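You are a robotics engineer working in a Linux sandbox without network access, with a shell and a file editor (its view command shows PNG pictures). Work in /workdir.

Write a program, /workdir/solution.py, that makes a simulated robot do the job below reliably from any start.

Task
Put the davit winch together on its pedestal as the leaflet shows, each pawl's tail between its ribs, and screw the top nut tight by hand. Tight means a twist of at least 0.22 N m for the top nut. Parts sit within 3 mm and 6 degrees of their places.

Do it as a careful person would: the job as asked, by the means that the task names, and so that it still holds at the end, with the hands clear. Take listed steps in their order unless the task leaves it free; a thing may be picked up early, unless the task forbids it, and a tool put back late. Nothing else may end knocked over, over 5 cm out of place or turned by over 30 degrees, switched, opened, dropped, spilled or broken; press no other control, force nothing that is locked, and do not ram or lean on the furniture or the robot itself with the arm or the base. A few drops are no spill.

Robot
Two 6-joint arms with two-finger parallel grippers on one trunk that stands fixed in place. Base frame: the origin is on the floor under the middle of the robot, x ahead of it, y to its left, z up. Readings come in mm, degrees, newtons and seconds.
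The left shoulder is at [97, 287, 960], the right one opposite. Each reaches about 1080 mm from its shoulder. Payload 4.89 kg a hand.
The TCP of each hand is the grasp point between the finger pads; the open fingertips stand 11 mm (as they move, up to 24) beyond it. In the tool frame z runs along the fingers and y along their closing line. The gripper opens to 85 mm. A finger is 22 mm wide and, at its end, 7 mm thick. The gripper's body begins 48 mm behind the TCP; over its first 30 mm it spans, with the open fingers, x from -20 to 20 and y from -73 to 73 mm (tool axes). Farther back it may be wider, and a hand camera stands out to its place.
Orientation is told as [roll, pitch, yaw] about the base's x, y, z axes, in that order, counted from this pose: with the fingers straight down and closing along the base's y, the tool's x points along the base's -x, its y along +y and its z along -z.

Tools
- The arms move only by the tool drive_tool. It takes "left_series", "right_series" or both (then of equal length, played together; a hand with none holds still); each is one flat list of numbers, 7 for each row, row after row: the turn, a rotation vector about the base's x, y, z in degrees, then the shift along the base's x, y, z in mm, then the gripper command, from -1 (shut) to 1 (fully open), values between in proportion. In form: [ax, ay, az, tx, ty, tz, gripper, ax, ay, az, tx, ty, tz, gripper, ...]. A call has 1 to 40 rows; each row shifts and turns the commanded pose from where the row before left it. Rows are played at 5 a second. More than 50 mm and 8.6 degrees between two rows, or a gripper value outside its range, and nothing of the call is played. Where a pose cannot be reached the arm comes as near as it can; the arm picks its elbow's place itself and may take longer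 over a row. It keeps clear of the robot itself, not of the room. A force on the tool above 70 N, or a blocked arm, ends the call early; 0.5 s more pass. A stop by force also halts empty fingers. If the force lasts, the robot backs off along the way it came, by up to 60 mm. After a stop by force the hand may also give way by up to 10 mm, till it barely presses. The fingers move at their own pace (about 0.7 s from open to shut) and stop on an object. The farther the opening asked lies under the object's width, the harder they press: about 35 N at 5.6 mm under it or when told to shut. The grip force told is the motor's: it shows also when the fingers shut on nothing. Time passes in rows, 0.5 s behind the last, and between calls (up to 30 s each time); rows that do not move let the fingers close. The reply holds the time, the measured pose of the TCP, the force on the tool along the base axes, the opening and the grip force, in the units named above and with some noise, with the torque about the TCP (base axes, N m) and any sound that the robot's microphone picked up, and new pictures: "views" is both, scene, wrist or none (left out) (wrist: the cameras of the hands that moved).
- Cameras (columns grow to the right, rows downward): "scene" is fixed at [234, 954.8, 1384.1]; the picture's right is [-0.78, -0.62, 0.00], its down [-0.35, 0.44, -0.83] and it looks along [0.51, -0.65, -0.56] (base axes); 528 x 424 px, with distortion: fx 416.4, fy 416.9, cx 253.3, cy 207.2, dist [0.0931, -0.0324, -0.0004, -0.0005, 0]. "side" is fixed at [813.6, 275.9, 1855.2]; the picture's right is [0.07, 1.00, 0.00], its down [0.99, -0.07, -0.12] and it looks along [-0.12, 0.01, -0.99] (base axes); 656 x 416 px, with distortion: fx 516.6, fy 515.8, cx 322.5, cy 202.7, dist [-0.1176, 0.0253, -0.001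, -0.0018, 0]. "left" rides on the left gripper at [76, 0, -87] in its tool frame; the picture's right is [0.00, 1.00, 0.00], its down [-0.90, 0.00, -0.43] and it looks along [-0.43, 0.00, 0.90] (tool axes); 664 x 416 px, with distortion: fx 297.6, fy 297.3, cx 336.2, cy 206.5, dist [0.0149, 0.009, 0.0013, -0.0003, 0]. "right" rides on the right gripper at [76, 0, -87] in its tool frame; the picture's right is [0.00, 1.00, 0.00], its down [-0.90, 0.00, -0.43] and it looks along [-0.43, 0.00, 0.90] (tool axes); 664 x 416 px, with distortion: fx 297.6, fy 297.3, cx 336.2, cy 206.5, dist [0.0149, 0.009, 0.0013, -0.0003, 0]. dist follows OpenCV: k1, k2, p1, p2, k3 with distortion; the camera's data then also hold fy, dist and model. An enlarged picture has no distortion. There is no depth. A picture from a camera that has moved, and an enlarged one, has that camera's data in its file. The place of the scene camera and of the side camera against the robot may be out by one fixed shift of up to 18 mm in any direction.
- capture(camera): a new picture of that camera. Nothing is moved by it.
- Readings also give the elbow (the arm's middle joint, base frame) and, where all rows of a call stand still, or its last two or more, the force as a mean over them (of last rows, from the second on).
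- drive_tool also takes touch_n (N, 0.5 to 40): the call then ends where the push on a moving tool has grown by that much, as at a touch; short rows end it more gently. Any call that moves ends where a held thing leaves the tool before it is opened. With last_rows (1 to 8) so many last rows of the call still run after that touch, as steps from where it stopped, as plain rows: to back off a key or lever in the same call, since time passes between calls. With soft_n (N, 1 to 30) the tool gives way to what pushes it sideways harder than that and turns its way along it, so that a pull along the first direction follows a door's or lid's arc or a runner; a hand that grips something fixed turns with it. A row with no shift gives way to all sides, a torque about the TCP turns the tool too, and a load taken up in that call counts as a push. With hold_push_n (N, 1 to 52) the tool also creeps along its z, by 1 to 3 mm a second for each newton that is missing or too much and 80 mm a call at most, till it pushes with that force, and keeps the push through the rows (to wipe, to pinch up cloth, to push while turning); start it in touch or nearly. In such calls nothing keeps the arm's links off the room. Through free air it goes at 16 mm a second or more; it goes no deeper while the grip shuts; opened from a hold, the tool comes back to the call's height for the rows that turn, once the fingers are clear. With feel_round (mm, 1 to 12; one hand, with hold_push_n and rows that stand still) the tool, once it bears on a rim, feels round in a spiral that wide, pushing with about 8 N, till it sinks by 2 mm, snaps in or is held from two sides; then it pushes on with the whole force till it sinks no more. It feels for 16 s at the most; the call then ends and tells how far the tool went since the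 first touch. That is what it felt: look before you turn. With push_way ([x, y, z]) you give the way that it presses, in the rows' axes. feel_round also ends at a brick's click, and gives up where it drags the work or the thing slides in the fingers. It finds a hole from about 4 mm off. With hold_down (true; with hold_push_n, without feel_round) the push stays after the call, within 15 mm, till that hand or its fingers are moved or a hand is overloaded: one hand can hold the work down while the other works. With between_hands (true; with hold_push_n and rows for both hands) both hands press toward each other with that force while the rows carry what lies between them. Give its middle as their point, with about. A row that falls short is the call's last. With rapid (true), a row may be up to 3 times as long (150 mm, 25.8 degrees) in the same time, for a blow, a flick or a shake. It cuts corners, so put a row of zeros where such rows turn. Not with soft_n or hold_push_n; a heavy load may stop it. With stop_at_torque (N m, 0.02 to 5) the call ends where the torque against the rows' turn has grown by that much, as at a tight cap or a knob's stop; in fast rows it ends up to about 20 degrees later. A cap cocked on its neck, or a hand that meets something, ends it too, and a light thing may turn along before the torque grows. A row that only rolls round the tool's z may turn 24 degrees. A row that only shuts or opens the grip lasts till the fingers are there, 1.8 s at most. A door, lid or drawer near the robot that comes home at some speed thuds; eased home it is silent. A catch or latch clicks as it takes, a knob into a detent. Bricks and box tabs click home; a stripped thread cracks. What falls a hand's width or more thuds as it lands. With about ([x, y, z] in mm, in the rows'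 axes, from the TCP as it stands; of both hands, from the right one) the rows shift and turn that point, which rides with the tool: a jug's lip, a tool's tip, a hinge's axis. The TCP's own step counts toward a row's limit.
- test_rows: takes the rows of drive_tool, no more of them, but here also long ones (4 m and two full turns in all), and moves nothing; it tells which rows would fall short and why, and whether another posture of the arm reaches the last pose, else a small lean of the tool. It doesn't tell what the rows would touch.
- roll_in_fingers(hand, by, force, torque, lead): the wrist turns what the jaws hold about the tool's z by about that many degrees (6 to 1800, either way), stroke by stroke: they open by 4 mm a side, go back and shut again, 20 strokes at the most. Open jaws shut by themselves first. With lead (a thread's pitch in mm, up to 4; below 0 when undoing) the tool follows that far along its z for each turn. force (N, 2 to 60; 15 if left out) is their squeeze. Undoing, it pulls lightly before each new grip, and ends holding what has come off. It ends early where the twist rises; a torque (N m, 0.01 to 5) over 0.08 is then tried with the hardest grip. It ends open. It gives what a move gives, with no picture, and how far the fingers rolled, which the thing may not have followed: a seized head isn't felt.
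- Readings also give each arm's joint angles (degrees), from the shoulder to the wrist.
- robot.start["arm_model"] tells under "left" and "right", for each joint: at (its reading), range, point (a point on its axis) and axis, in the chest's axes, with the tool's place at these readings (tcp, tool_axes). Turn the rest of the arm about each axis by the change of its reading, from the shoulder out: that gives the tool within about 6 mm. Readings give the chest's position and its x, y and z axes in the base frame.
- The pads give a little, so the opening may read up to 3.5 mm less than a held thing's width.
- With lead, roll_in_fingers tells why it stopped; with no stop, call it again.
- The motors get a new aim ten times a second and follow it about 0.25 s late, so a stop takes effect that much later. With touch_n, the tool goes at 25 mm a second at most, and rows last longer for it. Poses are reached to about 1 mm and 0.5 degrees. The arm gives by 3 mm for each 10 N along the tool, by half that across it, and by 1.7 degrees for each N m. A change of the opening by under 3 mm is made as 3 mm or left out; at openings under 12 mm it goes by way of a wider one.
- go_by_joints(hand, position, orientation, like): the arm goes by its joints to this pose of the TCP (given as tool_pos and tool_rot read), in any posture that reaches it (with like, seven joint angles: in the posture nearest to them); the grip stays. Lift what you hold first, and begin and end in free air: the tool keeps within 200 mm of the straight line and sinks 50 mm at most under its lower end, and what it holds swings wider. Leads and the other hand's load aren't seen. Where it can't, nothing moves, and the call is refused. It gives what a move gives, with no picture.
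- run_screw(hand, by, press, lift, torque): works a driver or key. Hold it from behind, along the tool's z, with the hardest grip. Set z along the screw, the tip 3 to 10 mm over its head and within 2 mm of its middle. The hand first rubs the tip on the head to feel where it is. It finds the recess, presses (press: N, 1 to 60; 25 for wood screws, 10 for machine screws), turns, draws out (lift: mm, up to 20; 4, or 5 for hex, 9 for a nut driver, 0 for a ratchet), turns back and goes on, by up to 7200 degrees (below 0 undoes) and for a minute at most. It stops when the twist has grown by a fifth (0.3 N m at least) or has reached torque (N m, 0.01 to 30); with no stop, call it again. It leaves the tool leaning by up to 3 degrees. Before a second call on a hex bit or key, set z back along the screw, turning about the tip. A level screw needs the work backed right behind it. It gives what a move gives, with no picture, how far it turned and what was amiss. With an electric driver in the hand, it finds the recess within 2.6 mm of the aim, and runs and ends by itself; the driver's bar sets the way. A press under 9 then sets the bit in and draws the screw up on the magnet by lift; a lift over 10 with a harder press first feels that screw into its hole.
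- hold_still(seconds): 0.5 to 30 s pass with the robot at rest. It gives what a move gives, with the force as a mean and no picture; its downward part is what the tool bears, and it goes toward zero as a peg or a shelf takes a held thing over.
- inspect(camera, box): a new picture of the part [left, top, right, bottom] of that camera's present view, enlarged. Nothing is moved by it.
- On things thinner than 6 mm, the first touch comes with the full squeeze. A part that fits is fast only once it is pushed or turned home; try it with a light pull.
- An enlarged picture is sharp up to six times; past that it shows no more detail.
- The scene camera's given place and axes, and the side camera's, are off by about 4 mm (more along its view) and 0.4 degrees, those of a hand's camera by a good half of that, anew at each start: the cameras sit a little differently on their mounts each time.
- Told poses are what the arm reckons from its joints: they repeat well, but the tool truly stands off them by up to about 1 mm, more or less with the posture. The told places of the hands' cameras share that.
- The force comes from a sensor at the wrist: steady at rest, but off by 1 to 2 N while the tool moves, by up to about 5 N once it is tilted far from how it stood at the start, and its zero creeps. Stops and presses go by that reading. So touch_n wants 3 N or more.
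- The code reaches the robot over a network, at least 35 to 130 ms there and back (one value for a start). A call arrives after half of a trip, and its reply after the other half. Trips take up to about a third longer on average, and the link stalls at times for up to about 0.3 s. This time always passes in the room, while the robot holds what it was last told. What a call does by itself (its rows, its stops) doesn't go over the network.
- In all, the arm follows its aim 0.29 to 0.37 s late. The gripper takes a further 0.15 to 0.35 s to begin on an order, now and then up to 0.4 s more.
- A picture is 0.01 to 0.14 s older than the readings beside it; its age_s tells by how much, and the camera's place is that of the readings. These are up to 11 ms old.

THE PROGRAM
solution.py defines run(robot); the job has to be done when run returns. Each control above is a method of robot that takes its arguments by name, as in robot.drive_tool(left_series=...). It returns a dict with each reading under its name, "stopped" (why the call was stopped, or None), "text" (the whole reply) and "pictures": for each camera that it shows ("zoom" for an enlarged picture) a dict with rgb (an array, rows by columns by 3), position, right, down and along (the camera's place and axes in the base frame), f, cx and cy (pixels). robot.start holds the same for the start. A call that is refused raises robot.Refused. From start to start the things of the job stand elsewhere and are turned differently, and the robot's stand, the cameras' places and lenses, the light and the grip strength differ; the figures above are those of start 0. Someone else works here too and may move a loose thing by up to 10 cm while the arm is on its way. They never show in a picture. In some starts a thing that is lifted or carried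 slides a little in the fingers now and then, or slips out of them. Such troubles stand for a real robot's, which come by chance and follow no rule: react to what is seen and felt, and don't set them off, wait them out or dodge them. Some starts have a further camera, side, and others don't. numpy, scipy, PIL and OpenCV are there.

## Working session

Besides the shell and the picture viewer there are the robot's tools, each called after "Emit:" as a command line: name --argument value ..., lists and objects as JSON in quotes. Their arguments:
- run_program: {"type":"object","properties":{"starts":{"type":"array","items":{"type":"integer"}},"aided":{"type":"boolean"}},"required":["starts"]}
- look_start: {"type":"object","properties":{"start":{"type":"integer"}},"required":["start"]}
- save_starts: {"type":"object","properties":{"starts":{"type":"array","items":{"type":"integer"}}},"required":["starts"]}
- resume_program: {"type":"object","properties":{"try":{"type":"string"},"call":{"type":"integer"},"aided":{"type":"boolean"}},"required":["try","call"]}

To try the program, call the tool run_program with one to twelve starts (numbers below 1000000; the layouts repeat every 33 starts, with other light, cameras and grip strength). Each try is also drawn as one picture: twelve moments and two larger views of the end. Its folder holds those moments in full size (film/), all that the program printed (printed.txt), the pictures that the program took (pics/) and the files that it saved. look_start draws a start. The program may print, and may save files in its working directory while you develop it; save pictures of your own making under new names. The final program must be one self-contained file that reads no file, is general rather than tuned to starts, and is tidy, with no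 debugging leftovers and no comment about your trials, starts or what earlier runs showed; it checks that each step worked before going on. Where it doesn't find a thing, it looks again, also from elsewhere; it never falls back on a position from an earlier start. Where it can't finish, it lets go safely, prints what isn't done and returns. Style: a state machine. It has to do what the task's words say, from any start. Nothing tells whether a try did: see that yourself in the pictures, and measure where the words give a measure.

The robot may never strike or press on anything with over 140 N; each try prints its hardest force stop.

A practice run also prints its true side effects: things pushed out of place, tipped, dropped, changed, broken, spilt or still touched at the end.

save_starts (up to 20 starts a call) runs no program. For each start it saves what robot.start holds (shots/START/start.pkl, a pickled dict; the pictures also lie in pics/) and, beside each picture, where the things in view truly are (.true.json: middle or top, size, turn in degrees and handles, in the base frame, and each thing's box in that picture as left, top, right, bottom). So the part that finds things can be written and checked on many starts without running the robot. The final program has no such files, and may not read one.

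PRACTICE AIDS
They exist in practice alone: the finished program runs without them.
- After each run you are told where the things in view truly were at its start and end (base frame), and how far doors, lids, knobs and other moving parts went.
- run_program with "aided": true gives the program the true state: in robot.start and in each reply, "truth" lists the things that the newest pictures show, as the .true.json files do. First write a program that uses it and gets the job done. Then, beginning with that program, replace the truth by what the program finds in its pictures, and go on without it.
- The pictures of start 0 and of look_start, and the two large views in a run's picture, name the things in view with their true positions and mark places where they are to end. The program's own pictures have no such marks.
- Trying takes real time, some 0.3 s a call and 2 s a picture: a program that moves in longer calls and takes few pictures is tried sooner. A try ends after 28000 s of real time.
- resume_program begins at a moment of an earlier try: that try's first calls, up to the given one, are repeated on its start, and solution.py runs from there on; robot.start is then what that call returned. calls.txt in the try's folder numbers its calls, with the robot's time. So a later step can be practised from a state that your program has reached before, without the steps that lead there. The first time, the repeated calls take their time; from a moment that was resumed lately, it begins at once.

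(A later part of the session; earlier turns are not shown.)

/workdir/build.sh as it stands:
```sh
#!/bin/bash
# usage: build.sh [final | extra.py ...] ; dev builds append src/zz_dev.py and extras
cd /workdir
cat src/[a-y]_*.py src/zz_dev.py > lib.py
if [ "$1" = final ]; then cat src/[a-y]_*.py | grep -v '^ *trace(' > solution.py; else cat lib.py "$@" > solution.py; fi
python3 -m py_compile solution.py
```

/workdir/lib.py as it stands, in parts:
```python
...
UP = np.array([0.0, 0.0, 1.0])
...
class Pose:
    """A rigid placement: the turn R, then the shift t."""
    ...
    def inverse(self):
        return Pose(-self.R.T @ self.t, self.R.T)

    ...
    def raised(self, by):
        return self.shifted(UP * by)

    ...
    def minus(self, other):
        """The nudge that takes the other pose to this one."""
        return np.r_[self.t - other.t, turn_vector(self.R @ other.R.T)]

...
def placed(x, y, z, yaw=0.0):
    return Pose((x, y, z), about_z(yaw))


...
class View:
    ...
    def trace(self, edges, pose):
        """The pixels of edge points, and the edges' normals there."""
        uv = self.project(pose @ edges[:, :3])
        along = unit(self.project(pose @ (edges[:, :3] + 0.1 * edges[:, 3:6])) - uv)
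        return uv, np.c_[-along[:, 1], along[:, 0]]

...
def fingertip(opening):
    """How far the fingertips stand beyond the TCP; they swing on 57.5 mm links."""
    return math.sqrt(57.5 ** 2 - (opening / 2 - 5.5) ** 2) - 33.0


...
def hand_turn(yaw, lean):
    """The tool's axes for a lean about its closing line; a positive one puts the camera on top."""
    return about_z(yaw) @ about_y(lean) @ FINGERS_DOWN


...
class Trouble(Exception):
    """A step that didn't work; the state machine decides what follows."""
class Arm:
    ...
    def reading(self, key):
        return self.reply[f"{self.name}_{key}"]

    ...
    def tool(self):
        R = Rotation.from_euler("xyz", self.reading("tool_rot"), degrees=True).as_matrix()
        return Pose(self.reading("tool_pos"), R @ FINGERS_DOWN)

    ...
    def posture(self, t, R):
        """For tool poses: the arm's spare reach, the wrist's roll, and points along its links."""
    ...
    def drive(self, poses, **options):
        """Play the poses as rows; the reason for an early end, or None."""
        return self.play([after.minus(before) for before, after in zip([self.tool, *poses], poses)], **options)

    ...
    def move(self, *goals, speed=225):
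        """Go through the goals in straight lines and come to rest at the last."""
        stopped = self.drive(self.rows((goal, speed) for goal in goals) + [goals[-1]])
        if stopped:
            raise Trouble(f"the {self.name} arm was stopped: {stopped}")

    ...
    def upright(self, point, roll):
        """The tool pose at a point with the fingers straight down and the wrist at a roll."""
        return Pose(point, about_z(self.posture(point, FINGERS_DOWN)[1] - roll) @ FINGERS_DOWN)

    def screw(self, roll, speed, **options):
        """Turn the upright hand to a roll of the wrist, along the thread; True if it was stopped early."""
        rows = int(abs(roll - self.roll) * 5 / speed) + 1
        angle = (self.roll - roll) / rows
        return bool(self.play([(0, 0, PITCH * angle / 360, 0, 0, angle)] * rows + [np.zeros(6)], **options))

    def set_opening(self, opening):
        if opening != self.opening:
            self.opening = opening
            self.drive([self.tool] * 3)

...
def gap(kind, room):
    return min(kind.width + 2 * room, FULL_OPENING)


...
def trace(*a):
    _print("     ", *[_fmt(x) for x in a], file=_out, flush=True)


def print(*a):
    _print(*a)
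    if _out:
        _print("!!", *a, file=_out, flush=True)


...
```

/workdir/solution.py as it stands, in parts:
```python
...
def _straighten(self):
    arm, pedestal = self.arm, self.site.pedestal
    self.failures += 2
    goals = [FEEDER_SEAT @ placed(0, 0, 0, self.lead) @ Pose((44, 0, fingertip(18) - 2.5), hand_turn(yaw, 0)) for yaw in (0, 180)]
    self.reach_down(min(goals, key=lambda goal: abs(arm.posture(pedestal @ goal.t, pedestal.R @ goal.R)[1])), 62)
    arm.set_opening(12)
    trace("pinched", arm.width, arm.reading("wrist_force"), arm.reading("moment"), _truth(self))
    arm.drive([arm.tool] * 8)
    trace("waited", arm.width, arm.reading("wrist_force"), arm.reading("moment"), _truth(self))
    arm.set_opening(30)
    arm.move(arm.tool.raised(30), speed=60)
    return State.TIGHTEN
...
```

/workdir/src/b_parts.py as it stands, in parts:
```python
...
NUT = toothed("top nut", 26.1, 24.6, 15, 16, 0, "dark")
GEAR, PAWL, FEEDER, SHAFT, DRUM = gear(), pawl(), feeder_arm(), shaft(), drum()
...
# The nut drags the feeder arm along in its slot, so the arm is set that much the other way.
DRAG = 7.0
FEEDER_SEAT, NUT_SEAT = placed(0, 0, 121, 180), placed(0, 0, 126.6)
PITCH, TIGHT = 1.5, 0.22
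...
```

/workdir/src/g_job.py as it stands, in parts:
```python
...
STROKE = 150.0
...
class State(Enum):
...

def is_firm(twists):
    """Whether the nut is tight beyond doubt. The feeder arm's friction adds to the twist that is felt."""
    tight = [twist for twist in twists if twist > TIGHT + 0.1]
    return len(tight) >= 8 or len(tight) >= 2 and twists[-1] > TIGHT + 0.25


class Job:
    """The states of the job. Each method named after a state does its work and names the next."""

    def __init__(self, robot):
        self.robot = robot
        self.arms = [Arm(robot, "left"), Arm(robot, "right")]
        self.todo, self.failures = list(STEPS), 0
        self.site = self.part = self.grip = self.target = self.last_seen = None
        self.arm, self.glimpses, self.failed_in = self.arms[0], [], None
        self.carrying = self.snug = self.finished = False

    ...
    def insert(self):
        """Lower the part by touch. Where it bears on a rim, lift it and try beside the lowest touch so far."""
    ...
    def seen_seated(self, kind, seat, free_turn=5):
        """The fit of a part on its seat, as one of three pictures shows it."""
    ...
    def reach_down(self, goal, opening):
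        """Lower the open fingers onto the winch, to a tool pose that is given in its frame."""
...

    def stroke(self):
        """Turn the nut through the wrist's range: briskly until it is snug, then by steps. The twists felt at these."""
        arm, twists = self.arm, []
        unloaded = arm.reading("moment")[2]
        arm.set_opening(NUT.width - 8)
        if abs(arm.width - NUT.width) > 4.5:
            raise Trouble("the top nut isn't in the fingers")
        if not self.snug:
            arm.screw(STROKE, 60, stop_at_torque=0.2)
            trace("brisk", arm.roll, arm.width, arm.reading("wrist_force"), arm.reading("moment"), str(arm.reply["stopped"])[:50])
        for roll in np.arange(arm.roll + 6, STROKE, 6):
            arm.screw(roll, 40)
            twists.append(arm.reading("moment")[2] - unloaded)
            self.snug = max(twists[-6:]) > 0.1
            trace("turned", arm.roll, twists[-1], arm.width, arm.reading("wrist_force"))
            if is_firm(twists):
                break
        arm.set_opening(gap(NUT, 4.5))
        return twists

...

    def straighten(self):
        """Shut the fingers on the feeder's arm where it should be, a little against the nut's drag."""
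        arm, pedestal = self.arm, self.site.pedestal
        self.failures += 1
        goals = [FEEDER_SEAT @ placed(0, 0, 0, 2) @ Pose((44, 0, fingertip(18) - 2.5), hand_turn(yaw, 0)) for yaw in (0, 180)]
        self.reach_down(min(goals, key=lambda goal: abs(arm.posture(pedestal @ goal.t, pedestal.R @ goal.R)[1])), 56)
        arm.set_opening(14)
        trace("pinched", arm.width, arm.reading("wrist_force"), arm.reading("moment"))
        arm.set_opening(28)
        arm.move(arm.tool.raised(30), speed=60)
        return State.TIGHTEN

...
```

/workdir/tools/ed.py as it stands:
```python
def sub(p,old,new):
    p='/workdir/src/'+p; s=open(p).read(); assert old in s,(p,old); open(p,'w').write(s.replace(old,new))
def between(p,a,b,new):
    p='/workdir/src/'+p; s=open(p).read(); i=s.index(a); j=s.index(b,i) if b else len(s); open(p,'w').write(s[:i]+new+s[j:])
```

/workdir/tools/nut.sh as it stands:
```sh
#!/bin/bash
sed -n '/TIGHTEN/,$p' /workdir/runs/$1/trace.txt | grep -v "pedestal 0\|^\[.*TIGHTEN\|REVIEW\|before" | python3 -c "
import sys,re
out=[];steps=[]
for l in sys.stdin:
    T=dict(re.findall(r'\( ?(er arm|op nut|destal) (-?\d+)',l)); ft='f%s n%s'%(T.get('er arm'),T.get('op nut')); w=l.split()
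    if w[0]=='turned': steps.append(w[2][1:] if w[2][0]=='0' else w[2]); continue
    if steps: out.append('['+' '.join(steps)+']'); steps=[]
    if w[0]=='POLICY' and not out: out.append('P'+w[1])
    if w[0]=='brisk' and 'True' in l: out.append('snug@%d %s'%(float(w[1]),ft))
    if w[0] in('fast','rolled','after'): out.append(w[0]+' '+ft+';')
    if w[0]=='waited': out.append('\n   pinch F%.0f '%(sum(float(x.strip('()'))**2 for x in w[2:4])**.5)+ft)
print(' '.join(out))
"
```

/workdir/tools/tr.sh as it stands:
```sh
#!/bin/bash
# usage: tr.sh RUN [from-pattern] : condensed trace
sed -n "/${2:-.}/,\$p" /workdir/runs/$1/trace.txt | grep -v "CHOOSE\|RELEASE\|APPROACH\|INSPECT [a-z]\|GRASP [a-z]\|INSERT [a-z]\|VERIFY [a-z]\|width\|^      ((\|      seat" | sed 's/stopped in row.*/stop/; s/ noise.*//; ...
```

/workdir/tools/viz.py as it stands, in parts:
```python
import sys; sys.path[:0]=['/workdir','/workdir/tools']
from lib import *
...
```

```bash
cd /workdir && grep -h SOUND runs/033_*/trace.txt | cut -c1-100 | head -8; cat > /tmp/e4.py <<'EOF'
import sys; sys.path.insert(0,'/workdir/tools')
from ed import *
between('g_job.py','''def is_firm(twists):''','''class Job:''','')
between('g_job.py','''    def stroke(self):''','''    def straighten(self):''','''    def wring(self):
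        """Give the snug nut a brisk turn, in which the pads may slip, and then feel by steps how it resists."""
        arm, twists = self.arm, []
        arm.screw(arm.roll + 80, 115)
        for _ in range(8):
            arm.screw(arm.roll + 6, 40)
            twists.append(arm.reading("moment")[2])
            trace("turned", arm.roll, twists[-1], arm.width, arm.reading("wrist_force"))
            if twists[-1] > 1.7 * TIGHT:
                break
        return max(twists)

    def tighten(self):
        """Screw the nut down, stroke by stroke, until it bears well over the twist that is asked for."""
        arm, pedestal = self.arm, self.site.pedestal
        point = pedestal @ (NUT_SEAT.t + (4.5 + fingertip(NUT.width)) * UP)
        start = self.reach_down(pedestal.inverse() @ arm.upright(point, -STROKE), gap(NUT, 4.5))
        for _ in range(10):
            unloaded, twist = arm.reading("moment")[2], 0.0
            arm.set_opening(NUT.width - 9)
            if abs(arm.width - NUT.width) > 4.5:
                raise Trouble("the top nut isn't in the fingers")
            if self.snug:
                twist = self.wring() - unloaded
                self.snug = twist > TIGHT / 2
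            else:
                self.snug = arm.screw(STROKE, 60, stop_at_torque=0.2)
                trace("brisk", arm.roll, arm.width, arm.reading("wrist_force"), arm.reading("moment"), self.snug)
            arm.set_opening(gap(NUT, 4.5))
            if twist > 1.4 * TIGHT:
                print(f"The top nut bears a twist of {twist:.2f} N m.")
                arm.move(arm.tool.raised(30), speed=60)
                return State.REVIEW
            arm.screw(-STROKE, 115)
            arm.move(start)
        raise Trouble("the top nut turns without getting tight")

    def review(self):
        """See that the nut is down, and where it has left the feeder arm."""
        self.seen_seated(NUT, NUT_SEAT)
        self.askew = self.seen_seated(FEEDER, FEEDER_SEAT, 30).minus(FEEDER_SEAT)[5]
        self.finished = abs(self.askew) < 4.5
        return State.FINISH if self.finished else State.STRAIGHTEN

''')
sub('g_job.py','''        goals = [FEEDER_SEAT @ placed(0, 0, 0, 2) @ Pose((44, 0, fingertip(18) - 2.5), hand_turn(yaw, 0)) for yaw in (0, 180)]
        self.reach_down(min(goals, key=lambda goal: abs(arm.posture(pedestal @ goal.t, pedestal.R @ goal.R)[1])), 56)
        arm.set_opening(14)
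''','''        aim = FEEDER_SEAT @ placed(0, 0, 0, np.clip(-self.askew / 2, 0, 6))
        goals = [aim @ Pose((44, 0, fingertip(18) - 2.5), hand_turn(yaw, 0)) for yaw in (0, 180)]
        self.reach_down(min(goals, key=lambda goal: abs(arm.posture(pedestal @ goal.t, pedestal.R @ goal.R)[1])), 62)
        for opening in (40, 32, 26, 21, 13):
            arm.set_opening(opening)
        arm.drive([arm.tool] * 5)
''')
sub('g_job.py','''        arm.set_opening(28)''','''        arm.set_opening(30)''')
sub('g_job.py','''self.arm, self.glimpses, self.failed_in = self.arms[0], [], None''','''self.arm, self.glimpses, self.failed_in, self.askew = self.arms[0], [], None, 0.0''')
sub('b_parts.py','DRAG = 7.0','DRAG = 5.0')
EOF
python3 /tmp/e4.py; ./build.sh
tools/tr.sh 033_start4 'ALIGN drum' | head -34
```

```text
[230] t543 ALIGN drum
 held 0.83 [ 0.03 0.19 -0.34 0.89 0.1 -2.8 ] [0.14 0.05 0.44 0.07 0.08 2.2 ]
 pedestal 0.78 [ 0.65 -0.16 0.08 -0.04 -0.03 -0.02] [ 0.12 0.09 -0.1 ]
 short [-0.38 0.66 58.98] [-0.48 0.46 16.68 -0.12 -0.28 0.07] (-0.10 -0.60 -1.90) stop
 pressed [ 0.82 0.16 3.48 -0.13 -0.38 -0.03] (1.90 -1.30 -1.50) stop
 short [ 1.42 -0.14 7.08] [ 1.52 0.16 3.68 -0.12 -0.08 -0.03] (-2.20 0.30 -4.20) stop
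 pressed [ 1.42 -0.04 3.18 -0.23 -0.77 -0.17] (-1.30 -0.20 -3.30) stop
 short [1.62 0.16 6.28] [ 1.52 0.06 3.18 -0.1 0.42 -0.23] (-1.30 -0.60 -3.30) stop
 pressed [ 1.62 -0.04 1.28 0.17 -0.09 -0.13] (-4.80 0.00 24.20) None
 pedestal 0.78 [ 0.2 -0.11 -0.12 -0.02 -0.07 0.01] [-0.36 0.12 -0.3 ]
 sits 0.81 [ 0.27 -0.03 3.47 0.54 1.89 -4.24]
 pedestal 0.75 [ 0.77 -0.07 -0.01 -0.07 0.01 0.05] [ 0.29 0.14 -0.08]
 sits 0.83 [ 0.88 -0.2 1.67 1.12 1.12 -0.08]
 left lean 30.00 cost 0.69 drop 0.00 
 at [ 96.13 175.17 16.07] tilt 2.05
 left lean 20.00 cost 0.42 drop 0.00 
 miss [21.81 2.89 -2.56 -0.28 0.17 -0.04] (-0.10 -0.30 1.60) stop
!! GRASP: the fingers met something on their way to the lower jaw
[265] t611 RECOVER lower jaw
 left lean 20.00 cost 0.50 drop 0.00 
 at [ 96. 175.04 15.89] tilt 0.31
 left lean 30.00 cost 0.55 drop 0.00 
 miss [21.25 6.18 -0.36 0.2 -0.27 -0.08] (-0.70 0.20 -0.30) stop
!! GRASP: the fingers met something on their way to the lower jaw
[271] t622 RECOVER lower jaw
 left lean 20.00 cost 0.45 drop 0.00 
 at [ 96.59 174.93 16.17] tilt 0.39
 left lean 20.00 cost 0.44 drop 0.00 
 miss [20.46 5.92 -1.35 -0.15 0.09 0.18] (-0.40 -0.20 2.50) stop
!! GRASP: the fingers met something on their way to the lower jaw
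[281] t638 RECOVER lower jaw
 left lean 20.00 cost 0.43 drop 0.00 
 at [ 97.37 175.16 16.01] tilt 0.51
 left lean 20.00 cost 0.39 drop 0.00 
```

```bash
cd /workdir; ls; wc -l src/*.py
```

```text
__pycache__
build.sh
lib.py
pics
runs
shots
solution.py
src
start0
tools
v
  218 src/a_geometry.py
  260 src/b_parts.py
  251 src/c_vision.py
  223 src/d_robot.py
  280 src/e_site.py
  210 src/f_plan.py
  504 src/g_job.py
  138 src/zz_dev.py
 2084 total
```

```bash
cd /workdir; cat src/g_job.py
```

```text
# ----------------------------------------------------------------------------- the state machine

HOVER = 45.0
CRUISE = 85.0
HOME = 2.7
STROKE = 150.0
PATIENCE = 7


class State(Enum):
    FIND_PEDESTAL = auto()
    CALIBRATE = auto()
    SURVEY = auto()
    CHOOSE = auto()
    SEARCH = auto()
    INSPECT = auto()
    APPROACH = auto()
    GRASP = auto()
    RELAY = auto()
    ALIGN = auto()
    INSERT = auto()
    RELEASE = auto()
    VERIFY = auto()
    TIGHTEN = auto()
    REVIEW = auto()
    STRAIGHTEN = auto()
    RECOVER = auto()
    RELOCATE = auto()
    FINISH = auto()
    DONE = auto()


class Job:
    """The states of the job. Each method named after a state does its work and names the next."""

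    def __init__(self, robot):
        self.robot = robot
        self.arms = [Arm(robot, "left"), Arm(robot, "right")]
        self.todo, self.failures = list(STEPS), 0
        self.site = self.part = self.grip = self.target = self.last_seen = None
        self.arm, self.glimpses, self.failed_in, self.askew = self.arms[0], [], None, 0.0
        self.carrying = self.snug = self.finished = False

    @property
    def step(self):
        return self.todo[0]

    @property
    def usable_arms(self):
        return [arm for arm in self.arms if arm.calibrated]

    @property
    def missing(self):
        """The kinds of the parts that are still needed and haven't been found."""
        return list((Counter(step.kind for step in self.todo) - Counter(p.kind for p in self.site.loose)).elements())

    def nearest_arms(self, point):
        return sorted(self.usable_arms or self.arms, key=lambda arm: np.linalg.norm(point - arm.base))

    def park(self, arm):
        rest = Pose(arm.base + (360, arm.side * 80, 140), FINGERS_DOWN)
        if np.linalg.norm(arm.tool.t - rest.t) > 20:
            arm.move(*route(arm, rest, self.site.relief(blanket=CRUISE)))

    def travel(self, arm, goal, load=()):
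        """Move an arm over the bench to a goal, once the other one is out of its way."""
        self.park(next(other for other in self.arms if other is not arm))
        far = np.linalg.norm((goal.t - arm.tool.t)[:2]) > 100
        arm.move(*route(arm, goal, self.site.relief(blanket=RAIL if load else CRUISE * far), load))

    def look(self, arms, points, distance, dislike, frame=None):
        """A picture of the points by the first of the arms that can get a view, or None."""
        for arm in arms:
            pose = viewpoint(arm, self.site, points, distance, dislike)
            if pose:
                self.travel(arm, pose)
                return arm.photograph(points if frame is None else frame)
        return None

    def look_down(self, middle, dislike):
        return self.look(self.nearest_arms(middle), middle + hoop(60), 330, dislike, middle + hoop(155))

    def find_pedestal(self):
        views = [View(picture) for picture in self.robot.start["pictures"].values()]
        for guess, angle in itertools.product(pedestal_guesses(views), (10, 30)):
            self.site = Site(Pose(guess), blanket=280)
            view = self.look(self.nearest_arms(guess), guess + hoop(120, 20), 400, slant(angle))
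            fit = view and recognise_pedestal(view, self.site, 60)
            if fit:
                self.site = Site(fit.pose, blanket=110)
                return State.CALIBRATE
        raise Trouble("the pedestal wasn't found")

    def calibrate(self):
        """Find how each hand's camera truly sits, by looking at the pedestal from several sides."""
        site, doubt = self.site, spread(8, 3)
        points = site.pedestal @ np.vstack([hoop(62, FLANGE), hoop(16, COLUMN_TOP)])
        frame = site.pedestal @ np.vstack([hoop(90, 13), hoop(20, COLUMN_TOP)])
        for arm in self.nearest_arms(site.pedestal.t):
            views, fits = [], []

            def dislike(sight, t, R):
                apart = np.min([np.full(len(R), 100.0)] + [turn_between(R, view.tool.R) for view in views], 0)
                fingers = slant(25, [view.tool.R[:, 2] for view in views])(R[..., 2], t, R)
                return 0.3 * slant(30)(sight, t, R) + 0.6 * fingers - apart / 40
            for _ in range(5):
                view = self.look([arm], points, 230, dislike, frame)
                fit = view and view.locate(site.assembly, Fit(site.pedestal, spread(8, 3)), 12, span=150)
                trace(arm.name, fit and (fit.support, fit.pose.minus(site.pedestal)))
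                if fit and fit.support > 0.45:
                    views.append(view)
                    fits.append(fit)
            if len(fits) >= 3:
                arm.mount, pedestal = hand_eye(views, fits, arm.mount, Fit(site.pedestal, doubt))
                site.pedestal = site.pedestal if self.usable_arms else pedestal
                arm.calibrated, doubt = True, spread(0.7, 0.2)
                trace(arm.name, arm.mount.t, pedestal.t, pedestal.yaw)
        if not self.usable_arms:
            raise Trouble("no camera could be calibrated")
        return State.SURVEY

    def survey(self):
        site = self.site
        places = [(x * way, y) for y, way in ((-380, -1), (-160, 1), (160, -1), (380, 1)) for x in (-105, 105)]
        views = list(filter(None, (self.look_down(site.bench @ (*place, BOARD), slant(0)) for place in places)))
        site.fit_bench(views)
        site.spot(views, self.missing)
        site.blanket = 0.0
        trace([(p.kind.name, (site.bench.inverse() @ p.fit.pose.t).round(), round(p.fit.support, 2)) for p in site.loose])
        return State.CHOOSE

    def choose(self):
        """Of the parts that suit the next step, take the one with the easiest grip."""
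        if not self.todo:
            return State.TIGHTEN
        options = [(part, plan_grip(self.usable_arms, self.site, part, self.step))
                   for part in self.site.loose if part.kind is self.step.kind]
        if not options:
            self.last_seen = self.site.pedestal.t
            return State.SEARCH
        self.part, self.grip = min(options, key=lambda option: (not option[0].fallen, option[1].cost if option[1] else np.inf))
        return State.INSPECT

    def lookouts(self):
        """Pictures round the place where a part was last seen, and then of the whole bench."""
        sights = []
        for angle in (0, 30, 30):
            view = self.look_down(self.last_seen, slant(angle, sights))
            if view:
                sights.append(view.pose.R[:, 2])
                yield view
        places = [self.site.bench @ (x, y, BOARD) for x in (-105, 105) for y in (-560, -380, -190, 0, 190, 380, 560)]
        for place in sorted(places, key=lambda place: np.linalg.norm(place - self.last_seen)):
            yield from filter(None, [self.look_down(place, slant(0))])

    def search(self):
        """Find a part that was moved or has fallen. If it is nowhere, it may have dropped onto its seat."""
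        kind, views = self.step.kind, []
        lacking = self.missing.count(kind)
        for view in self.lookouts():
            views.append(view)
            self.site.spot([view], [kind], 0.55, fallen=True)
            if len(views) == 3 and self.missing.count(kind) == lacking:
                self.site.spot(views, [kind], 0.35, fallen=True)
            if self.missing.count(kind) < lacking:
                return State.CHOOSE
        self.site.spot(views, [kind], 0.2, fallen=True)
        return State.CHOOSE if self.missing.count(kind) < lacking else State.VERIFY

    def hover_pose(self):
        grip = self.grip
        return (grip.source @ grip.hold).shifted(grip.source.R @ way_in(self.part.kind, grip.hold.R) + HOVER * UP)

    def inspect(self):
        """Measure the part and its neighbours, from another side than the hand will come from."""
        site, part, kind = self.site, self.part, self.part.kind
        middle = part.fit.pose @ kind.centre
        arms, later = self.nearest_arms(middle), []
        if self.grip:
            arms, later = [self.grip.arm, *arms], [unit(middle - (self.hover_pose() @ self.grip.arm.mount).t)]
        top = hoop(kind.radius + 1, (part.fit.pose @ kind.hull)[:, 2].max() + 1) + middle * (1, 1, 0)
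        frame = np.vstack([part.fit.pose @ kind.hull, middle + hoop(kind.radius + 42)])
        view = self.look(arms, top, 150 + 2 * kind.extent, slant(25, later), frame)
        self.glimpses = recognise(view, part, 14, site.bodies(but=part)) if view else []
        trace([(round(f.support, 2), f.pose @ kind.centre - middle, f.pose.tilt) for f in self.glimpses[:3]])
        if not self.glimpses:
            site.loose.remove(part)
            site.mistaken += [part] * part.fallen
            self.last_seen = middle
            raise Trouble(f"the {kind.name} isn't where it was")
        part.fit = self.glimpses[0]
        for other in site.loose:
            if other is not part and math.dist(other.fit.pose.t[:2], middle[:2]) < kind.radius + other.kind.radius + 30:
                other.fit = next(iter(recognise(view, other, 8, site.bodies(but=other))), other.fit)
        return State.APPROACH

    def hover(self):
        """Plan the grip and bring the open fingers over the part."""
        task = self.usable_arms, self.site, self.part, self.step
        self.grip = plan_grip(*task) or plan_relay(*task)
        if not self.grip:
            raise Trouble(f"there is no way to grip the {self.part.kind.name}")
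        self.arm, goal = self.grip.arm, self.hover_pose()
        trace(self.arm.name, "lean", math.degrees(math.asin(self.grip.hold.R[2, 0])), "cost", self.grip.cost, "drop", self.grip.drop, "relay" * (self.grip.step is not self.step))
        self.arm.set_opening(gap(self.part.kind, 4.5))
        if np.linalg.norm(goal.minus(self.arm.tool)) > 12:
            self.travel(self.arm, goal)
        return self.arm

    def approach(self):
        """From just above, measure the part again; the two pictures have to agree."""
        arm, part, kind = self.hover(), self.part, self.part.kind
        view = arm.photograph(np.vstack([part.fit.pose @ kind.hull, part.fit.pose @ kind.centre + hoop(kind.size + 8)]))
        fit = confirmed(view, kind, self.glimpses, self.site.bodies(but=part))
        if not fit:
            raise Trouble(f"two pictures of the {kind.name} disagree")
        part.fit = fit
        trace("at", self.site.bench.inverse() @ fit.pose.t, "tilt", fit.pose.tilt)
        return State.GRASP

    def in_fingers(self):
        return -4.5 < self.arm.width - self.part.kind.width < 1.5

    def check_hold(self):
        if not self.in_fingers():
            raise Trouble(f"the {self.part.kind.name} isn't in the fingers")

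    def grasp(self):
        """Lower the fingers round the part, ready to stop at a touch; shut them and lift."""
        arm, kind = self.hover(), self.part.kind
        goal, above = self.grip.source @ self.grip.hold, self.hover_pose()
        entry = above.raised(-HOVER)
        if np.linalg.norm(entry.t - goal.t) > 1:
            arm.settle(above, 0.4)
        arm.creep((above.raised(-10), 25), (entry.raised(22), 25), (entry, 15), (goal, 15))
        trace("miss", goal.minus(arm.tool), arm.reading("wrist_force"), arm.reply["stopped"])
        if np.linalg.norm(goal.t - arm.tool.t) > 2.5:
            raise Trouble(f"the fingers met something on their way to the {kind.name}")
        arm.set_opening(kind.width - 8)
        trace("width", arm.width, arm.reading("finger_force"), arm.reading("wrist_force"))
        self.check_hold()
        self.grip.hold, self.carrying = self.grip.source.inverse() @ arm.tool, True
        self.site.loose.remove(self.part)
        arm.move(arm.tool.raised(25), speed=50)
        trace("width", arm.width, arm.reading("wrist_force"))
        self.check_hold()
        return State.ALIGN if self.grip.step is self.step else State.RELAY

    def carry(self, goal, points):
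        """Bring the held part to a tool pose, and see there how it lies in the fingers; the picture and the part's pose."""
        arm, kind, grip = self.arm, self.part.kind, self.grip
        self.travel(arm, goal, [grip.hold.inverse() @ kind.hull])
        self.check_hold()
        expected = arm.tool @ grip.hold.inverse()
        view = arm.photograph(np.vstack([expected @ kind.hull, points]))
        held = recognise_held(view, kind, expected, self.site.screens())
        trace("held", held.support, held.seen_from(arm.tool).pose.minus(arm.tool.inverse() @ expected), np.diag(held.cov) ** 0.5)
        if held.support < 0.45:
            raise Trouble(f"the {kind.name} wasn't seen in the fingers")
        grip.hold = held.pose.inverse() @ arm.tool
        return view, held.pose

    def let_go(self):
        arm, kind = self.arm, self.part.kind
        arm.set_opening(gap(kind, 3))
        self.carrying = False
        clear = arm.tool.raised(1).shifted(way_in(kind, arm.tool.R))
        arm.move(clear, clear.raised(25), speed=50)

    def put_down(self, rest):
        """Set the held part down at a pose on the bench, by touch."""
        arm, grip, kind = self.arm, self.grip, self.part.kind
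        self.travel(arm, (rest @ grip.hold).raised(30), [grip.hold.inverse() @ kind.hull])
        arm.creep(((rest @ grip.hold).raised(8), 25), ((rest @ grip.hold).raised(-2), 8), touch=4)
        self.let_go()
        self.site.loose.append(Part(kind, Fit(rest, spread(6, 15)), rest.tilt > 45))

    def relay(self):
        """No grip suits both the part's place and its seat: stand it on a board, to be gripped anew."""
        grip = self.grip
        rest = self.site.pedestal @ grip.step.seat @ placed(0, 0, 0, grip.spin)
        self.carry((rest @ grip.hold).raised(35), rest @ hoop(self.part.kind.radius))
        self.put_down(rest)
        self.failures += 1
        return State.CHOOSE

    def align(self):
        """Measure the held part and its guide in one picture, and bring the one over the other."""
        site, step, grip = self.site, self.step, self.grip
        arm, kind, seat = self.arm, step.kind, site.pedestal @ step.seat
        guide = seat @ np.vstack([step.mouth, hoop(kind.bore + 16, step.mouth[0, 2] - 5)])
        view, held = self.carry(standoff(site, step, grip), guide)
        self.target = site.sighted_seat(view, step, [(kind.shape, held)])
        trace("seat", self.target.minus(seat))
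        if kind.round:
            self.target = Pose(self.target.t, held.levelled().R)
        grip.spin = wrap(self.target.yaw - seat.yaw)
        if np.linalg.norm(self.target.minus(held)[3:]) > 4:
            raise Trouble(f"the {kind.name} has swung in the fingers")
        arm.move((self.target @ grip.hold).raised(step.clear + 12), speed=100)
        return State.INSERT

    def lower(self, home, mouth):
        """Lower the held part till it touches something, slowly at its guide's mouth; push it on if it binds there."""
        arm, start = self.arm, self.arm.tool
        height = start.t[2] - home.t[2]
        legs = ((mouth - 4, 5), (4, 25), (0 if self.grip.drop else -1.5, 6))
        arm.creep(*((start.raised(z - height), speed) for z, speed in legs if z < height), touch=4)
        trace("short", start.t - home.t, arm.tool.minus(home), arm.reading("wrist_force"), str(arm.reply["stopped"])[:20])
        height = arm.tool.t[2] - home.t[2]
        if HOME < height < mouth - 0.7:
            arm.creep((arm.tool.raised(-height - self.step.push / 2), 12), touch=self.step.push)
            trace("pressed", arm.tool.minus(home), arm.reading("wrist_force"), str(arm.reply["stopped"])[:20])
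        self.check_hold()

    def insert(self):
        """Lower the part by touch. Where it bears on a rim, lift it and try beside the lowest touch so far."""
        step, grip = self.step, self.grip
        arm, rest = self.arm, grip.drop + step.thread
        home, mouth = (self.target @ grip.hold).raised(rest), step.travel - rest
        entering = grip.hold.inverse() @ (0, 0, step.kind.hull[:, 2].min() * step.kind.round)
        if step.clear > step.travel:
            arm.creep((home.raised(mouth + 8), 25))
        aim, lowest = (mouth + 3) * UP, np.inf * np.ones(3)
        for attempt in range(6):
            arm.settle(home.shifted(aim), step.play, entering)
            start = arm.tool.t - home.t
            self.lower(home, mouth)
            touch = arm.tool.t - home.t
            if touch[2] < HOME:
                return State.RELEASE
            lowest, slide = min(lowest, touch, key=lambda point: point[2]), (touch - start) * (1, 1, 0)
            way = unit(slide) if lowest is touch and np.linalg.norm(slide) > 0.4 else about_z(137 * attempt)[:, 0]
            aim = np.r_[(lowest + 0.8 * way)[:2], touch[2] + 3]
        raise Trouble(f"the {step.kind.name} didn't go home")

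    def release(self):
        self.let_go()
        return State.VERIFY

    def seen_seated(self, kind, seat, free_turn=5):
        """The fit of a part on its seat, as one of three pictures shows it."""
        site, sights = self.site, []
        site.seated = [(other, pose) for other, pose in site.seated if other is not kind or math.dist(pose.t, seat.t) > 10]
        where = site.pedestal @ seat
        points, frame = where @ hoop(kind.extent, kind.height + 0.5), where @ np.vstack([kind.hull, hoop(kind.extent + 25)])
        for angle in (45, 30, 55):
            view = self.look([self.arm, *self.usable_arms], points, 150 + kind.extent, slant(angle, sights), frame)
            if view:
                sights.append(view.pose.R[:, 2])
                fit = site.sighted_part(view, kind, where)
                off = fit.pose.minus(seat)
                trace("sits", fit.support, off)
                if (fit.support > 0.4 and np.linalg.norm(off[:3]) < 2.5 and np.linalg.norm(off[3:5]) < 5
                        and (kind.round or abs(off[5]) < free_turn)):
                    site.seated.append((kind, fit.pose))
                    return fit.pose
        self.last_seen = where.t
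        raise Trouble(f"the {kind.name} doesn't sit in its place")

    def verify(self):
        """See that the part sits in its place."""
        self.seen_seated(self.step.kind, self.step.seat.raised(self.step.thread))
        self.todo.pop(0)
        self.failures, self.site.mistaken = 0, []
        return State.CHOOSE

    def reach_down(self, goal, opening):
        """Lower the open fingers onto the winch, to a tool pose that is given in its frame."""
        arm, site = self.arm, self.site
        arm.set_opening(opening)
        self.travel(arm, (site.pedestal @ goal).raised(HOVER))
        view = arm.photograph(site.pedestal @ np.vstack([hoop(60, FLANGE), hoop(45, COLUMN_TOP)]))
        goal = site.sighted_pedestal(view, []) @ goal
        goal = goal.turned(shortest_turn(goal.R[:, 2], -UP))
        arm.creep((goal.raised(HOVER - 10), 25), (goal, 20))
        if np.linalg.norm(goal.t - arm.tool.t) > 2.5:
            raise Trouble("the fingers met something on their way down to the winch")
        return goal

    def wring(self):
        """Give the snug nut a brisk turn, in which the pads may slip, and then feel by steps how it resists."""
        arm, twists = self.arm, []
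        arm.screw(arm.roll + 80, 115)
        for _ in range(8):
            arm.screw(arm.roll + 6, 40)
            twists.append(arm.reading("moment")[2])
            trace("turned", arm.roll, twists[-1], arm.width, arm.reading("wrist_force"))
            if twists[-1] > 1.7 * TIGHT:
                break
        return max(twists)

    def tighten(self):
        """Screw the nut down, stroke by stroke, until it bears well over the twist that is asked for."""
        arm, pedestal = self.arm, self.site.pedestal
        point = pedestal @ (NUT_SEAT.t + (4.5 + fingertip(NUT.width)) * UP)
        start = self.reach_down(pedestal.inverse() @ arm.upright(point, -STROKE), gap(NUT, 4.5))
        for _ in range(10):
            unloaded, twist = arm.reading("moment")[2], 0.0
            arm.set_opening(NUT.width - 9)
            if abs(arm.width - NUT.width) > 4.5:
                raise Trouble("the top nut isn't in the fingers")
            if self.snug:
                twist = self.wring() - unloaded
                self.snug = twist > TIGHT / 2
            else:
                self.snug = arm.screw(STROKE, 60, stop_at_torque=0.2)
                trace("brisk", arm.roll, arm.width, arm.reading("wrist_force"), arm.reading("moment"), self.snug)
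            arm.set_opening(gap(NUT, 4.5))
            if twist > 1.4 * TIGHT:
                print(f"The top nut bears a twist of {twist:.2f} N m.")
                arm.move(arm.tool.raised(30), speed=60)
                return State.REVIEW
            arm.screw(-STROKE, 115)
            arm.move(start)
        raise Trouble("the top nut turns without getting tight")

    def review(self):
        """See that the nut is down, and where it has left the feeder arm."""
        self.seen_seated(NUT, NUT_SEAT)
        self.askew = self.seen_seated(FEEDER, FEEDER_SEAT, 30).minus(FEEDER_SEAT)[5]
        self.finished = abs(self.askew) < 4.5
        return State.FINISH if self.finished else State.STRAIGHTEN

    def straighten(self):
        """Shut the fingers on the feeder's arm where it should be, a little against the nut's drag."""
        arm, pedestal = self.arm, self.site.pedestal
        self.failures += 1
        aim = FEEDER_SEAT @ placed(0, 0, 0, np.clip(-self.askew / 2, 0, 6))
        goals = [aim @ Pose((44, 0, fingertip(18) - 2.5), hand_turn(yaw, 0)) for yaw in (0, 180)]
        self.reach_down(min(goals, key=lambda goal: abs(arm.posture(pedestal @ goal.t, pedestal.R @ goal.R)[1])), 62)
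        for opening in (40, 32, 26, 21, 13):
            arm.set_opening(opening)
        arm.drive([arm.tool] * 5)
        trace("pinched", arm.width, arm.reading("wrist_force"), arm.reading("moment"))
        arm.set_opening(30)
        arm.move(arm.tool.raised(30), speed=60)
        return State.TIGHTEN

    def recover(self):
        """After some trouble: get clear, and go on from what the fingers and the pictures tell."""
        self.failures += 1
        if self.failed_in in (State.FIND_PEDESTAL, State.CALIBRATE, State.SURVEY):
            return State.SURVEY if self.usable_arms and self.failures < 2 else State.FIND_PEDESTAL
        arm, site = self.arm, self.site
        if self.carrying and self.in_fingers():
            if self.failed_in is State.INSERT:
                arm.move(arm.tool.raised(8), speed=20)
            if self.failures % 4 and self.failed_in is not State.RECOVER:
                return State.ALIGN if self.grip.step is self.step else State.RELAY
            self.put_down(self.grip.source)
        kind = self.step.kind if self.todo else NUT
        arm.set_opening(max(arm.opening, gap(kind, 3)))
        if self.carrying:
            self.carrying, self.last_seen = False, np.r_[arm.tool.t[:2], site.pedestal.t[2] + BOARD]
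            if math.dist((arm.tool @ self.grip.hold.inverse()).t[:2], (site.pedestal @ self.step.seat).t[:2]) < 5:
                return State.VERIFY
        if site.lost:
            return State.RELOCATE
        return State.SEARCH if self.todo and kind in self.missing else State.CHOOSE

    def relocate(self):
        """Find the pedestal again, in case it was shifted."""
        site, middle = self.site, self.site.pedestal.t
        view = self.look(self.nearest_arms(middle), middle + hoop(200, 20), 400, slant(10))
        fit = view and recognise_pedestal(view, site, 110)
        if not fit:
            raise Trouble("the pedestal wasn't found again")
        prior = Fit(placed(*fit.pose.t[:2], middle[2], fit.pose.yaw), spread((5, 5, 0.1), (0.02, 0.02, 2)))
        site.pedestal, site.seen_by, site.lost = view.locate(site.assembly, prior, 8, span=120).pose, {}, False
        return State.VERIFY if self.failed_in is State.VERIFY else State.CHOOSE

    def finish(self):
        """Put down what is held, take the hands away, and tell what isn't done."""
        with suppress(Trouble, self.robot.Refused):
            if self.carrying:
                self.put_down(self.grip.source)
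        for arm in self.arms if self.site else ():
            with suppress(Trouble, self.robot.Refused):
                if arm is self.arm and self.part:
                    arm.set_opening(max(arm.opening, gap(self.part.kind, 3)))
                self.park(arm)
        if self.finished:
            print("The winch is together and its top nut is tight.")
        else:
            print("Not done:", ", ".join([f"seat the {step.kind.name}" for step in self.todo]
                                         + ["tighten the top nut with the feeder arm straight"]))
        return State.DONE

    def advance(self, state):
        if self.failures > PATIENCE:
            state = State.FINISH
        try:
            return getattr(self, state.name.lower())()
        except (Trouble, self.robot.Refused) as trouble:
            print(f"{state.name}: {trouble}")
            self.failed_in = state
            return State.RECOVER


def run(robot):
    job, state = Job(robot), State.FIND_PEDESTAL
    while state is not State.DONE:
        state = job.advance(state)
```

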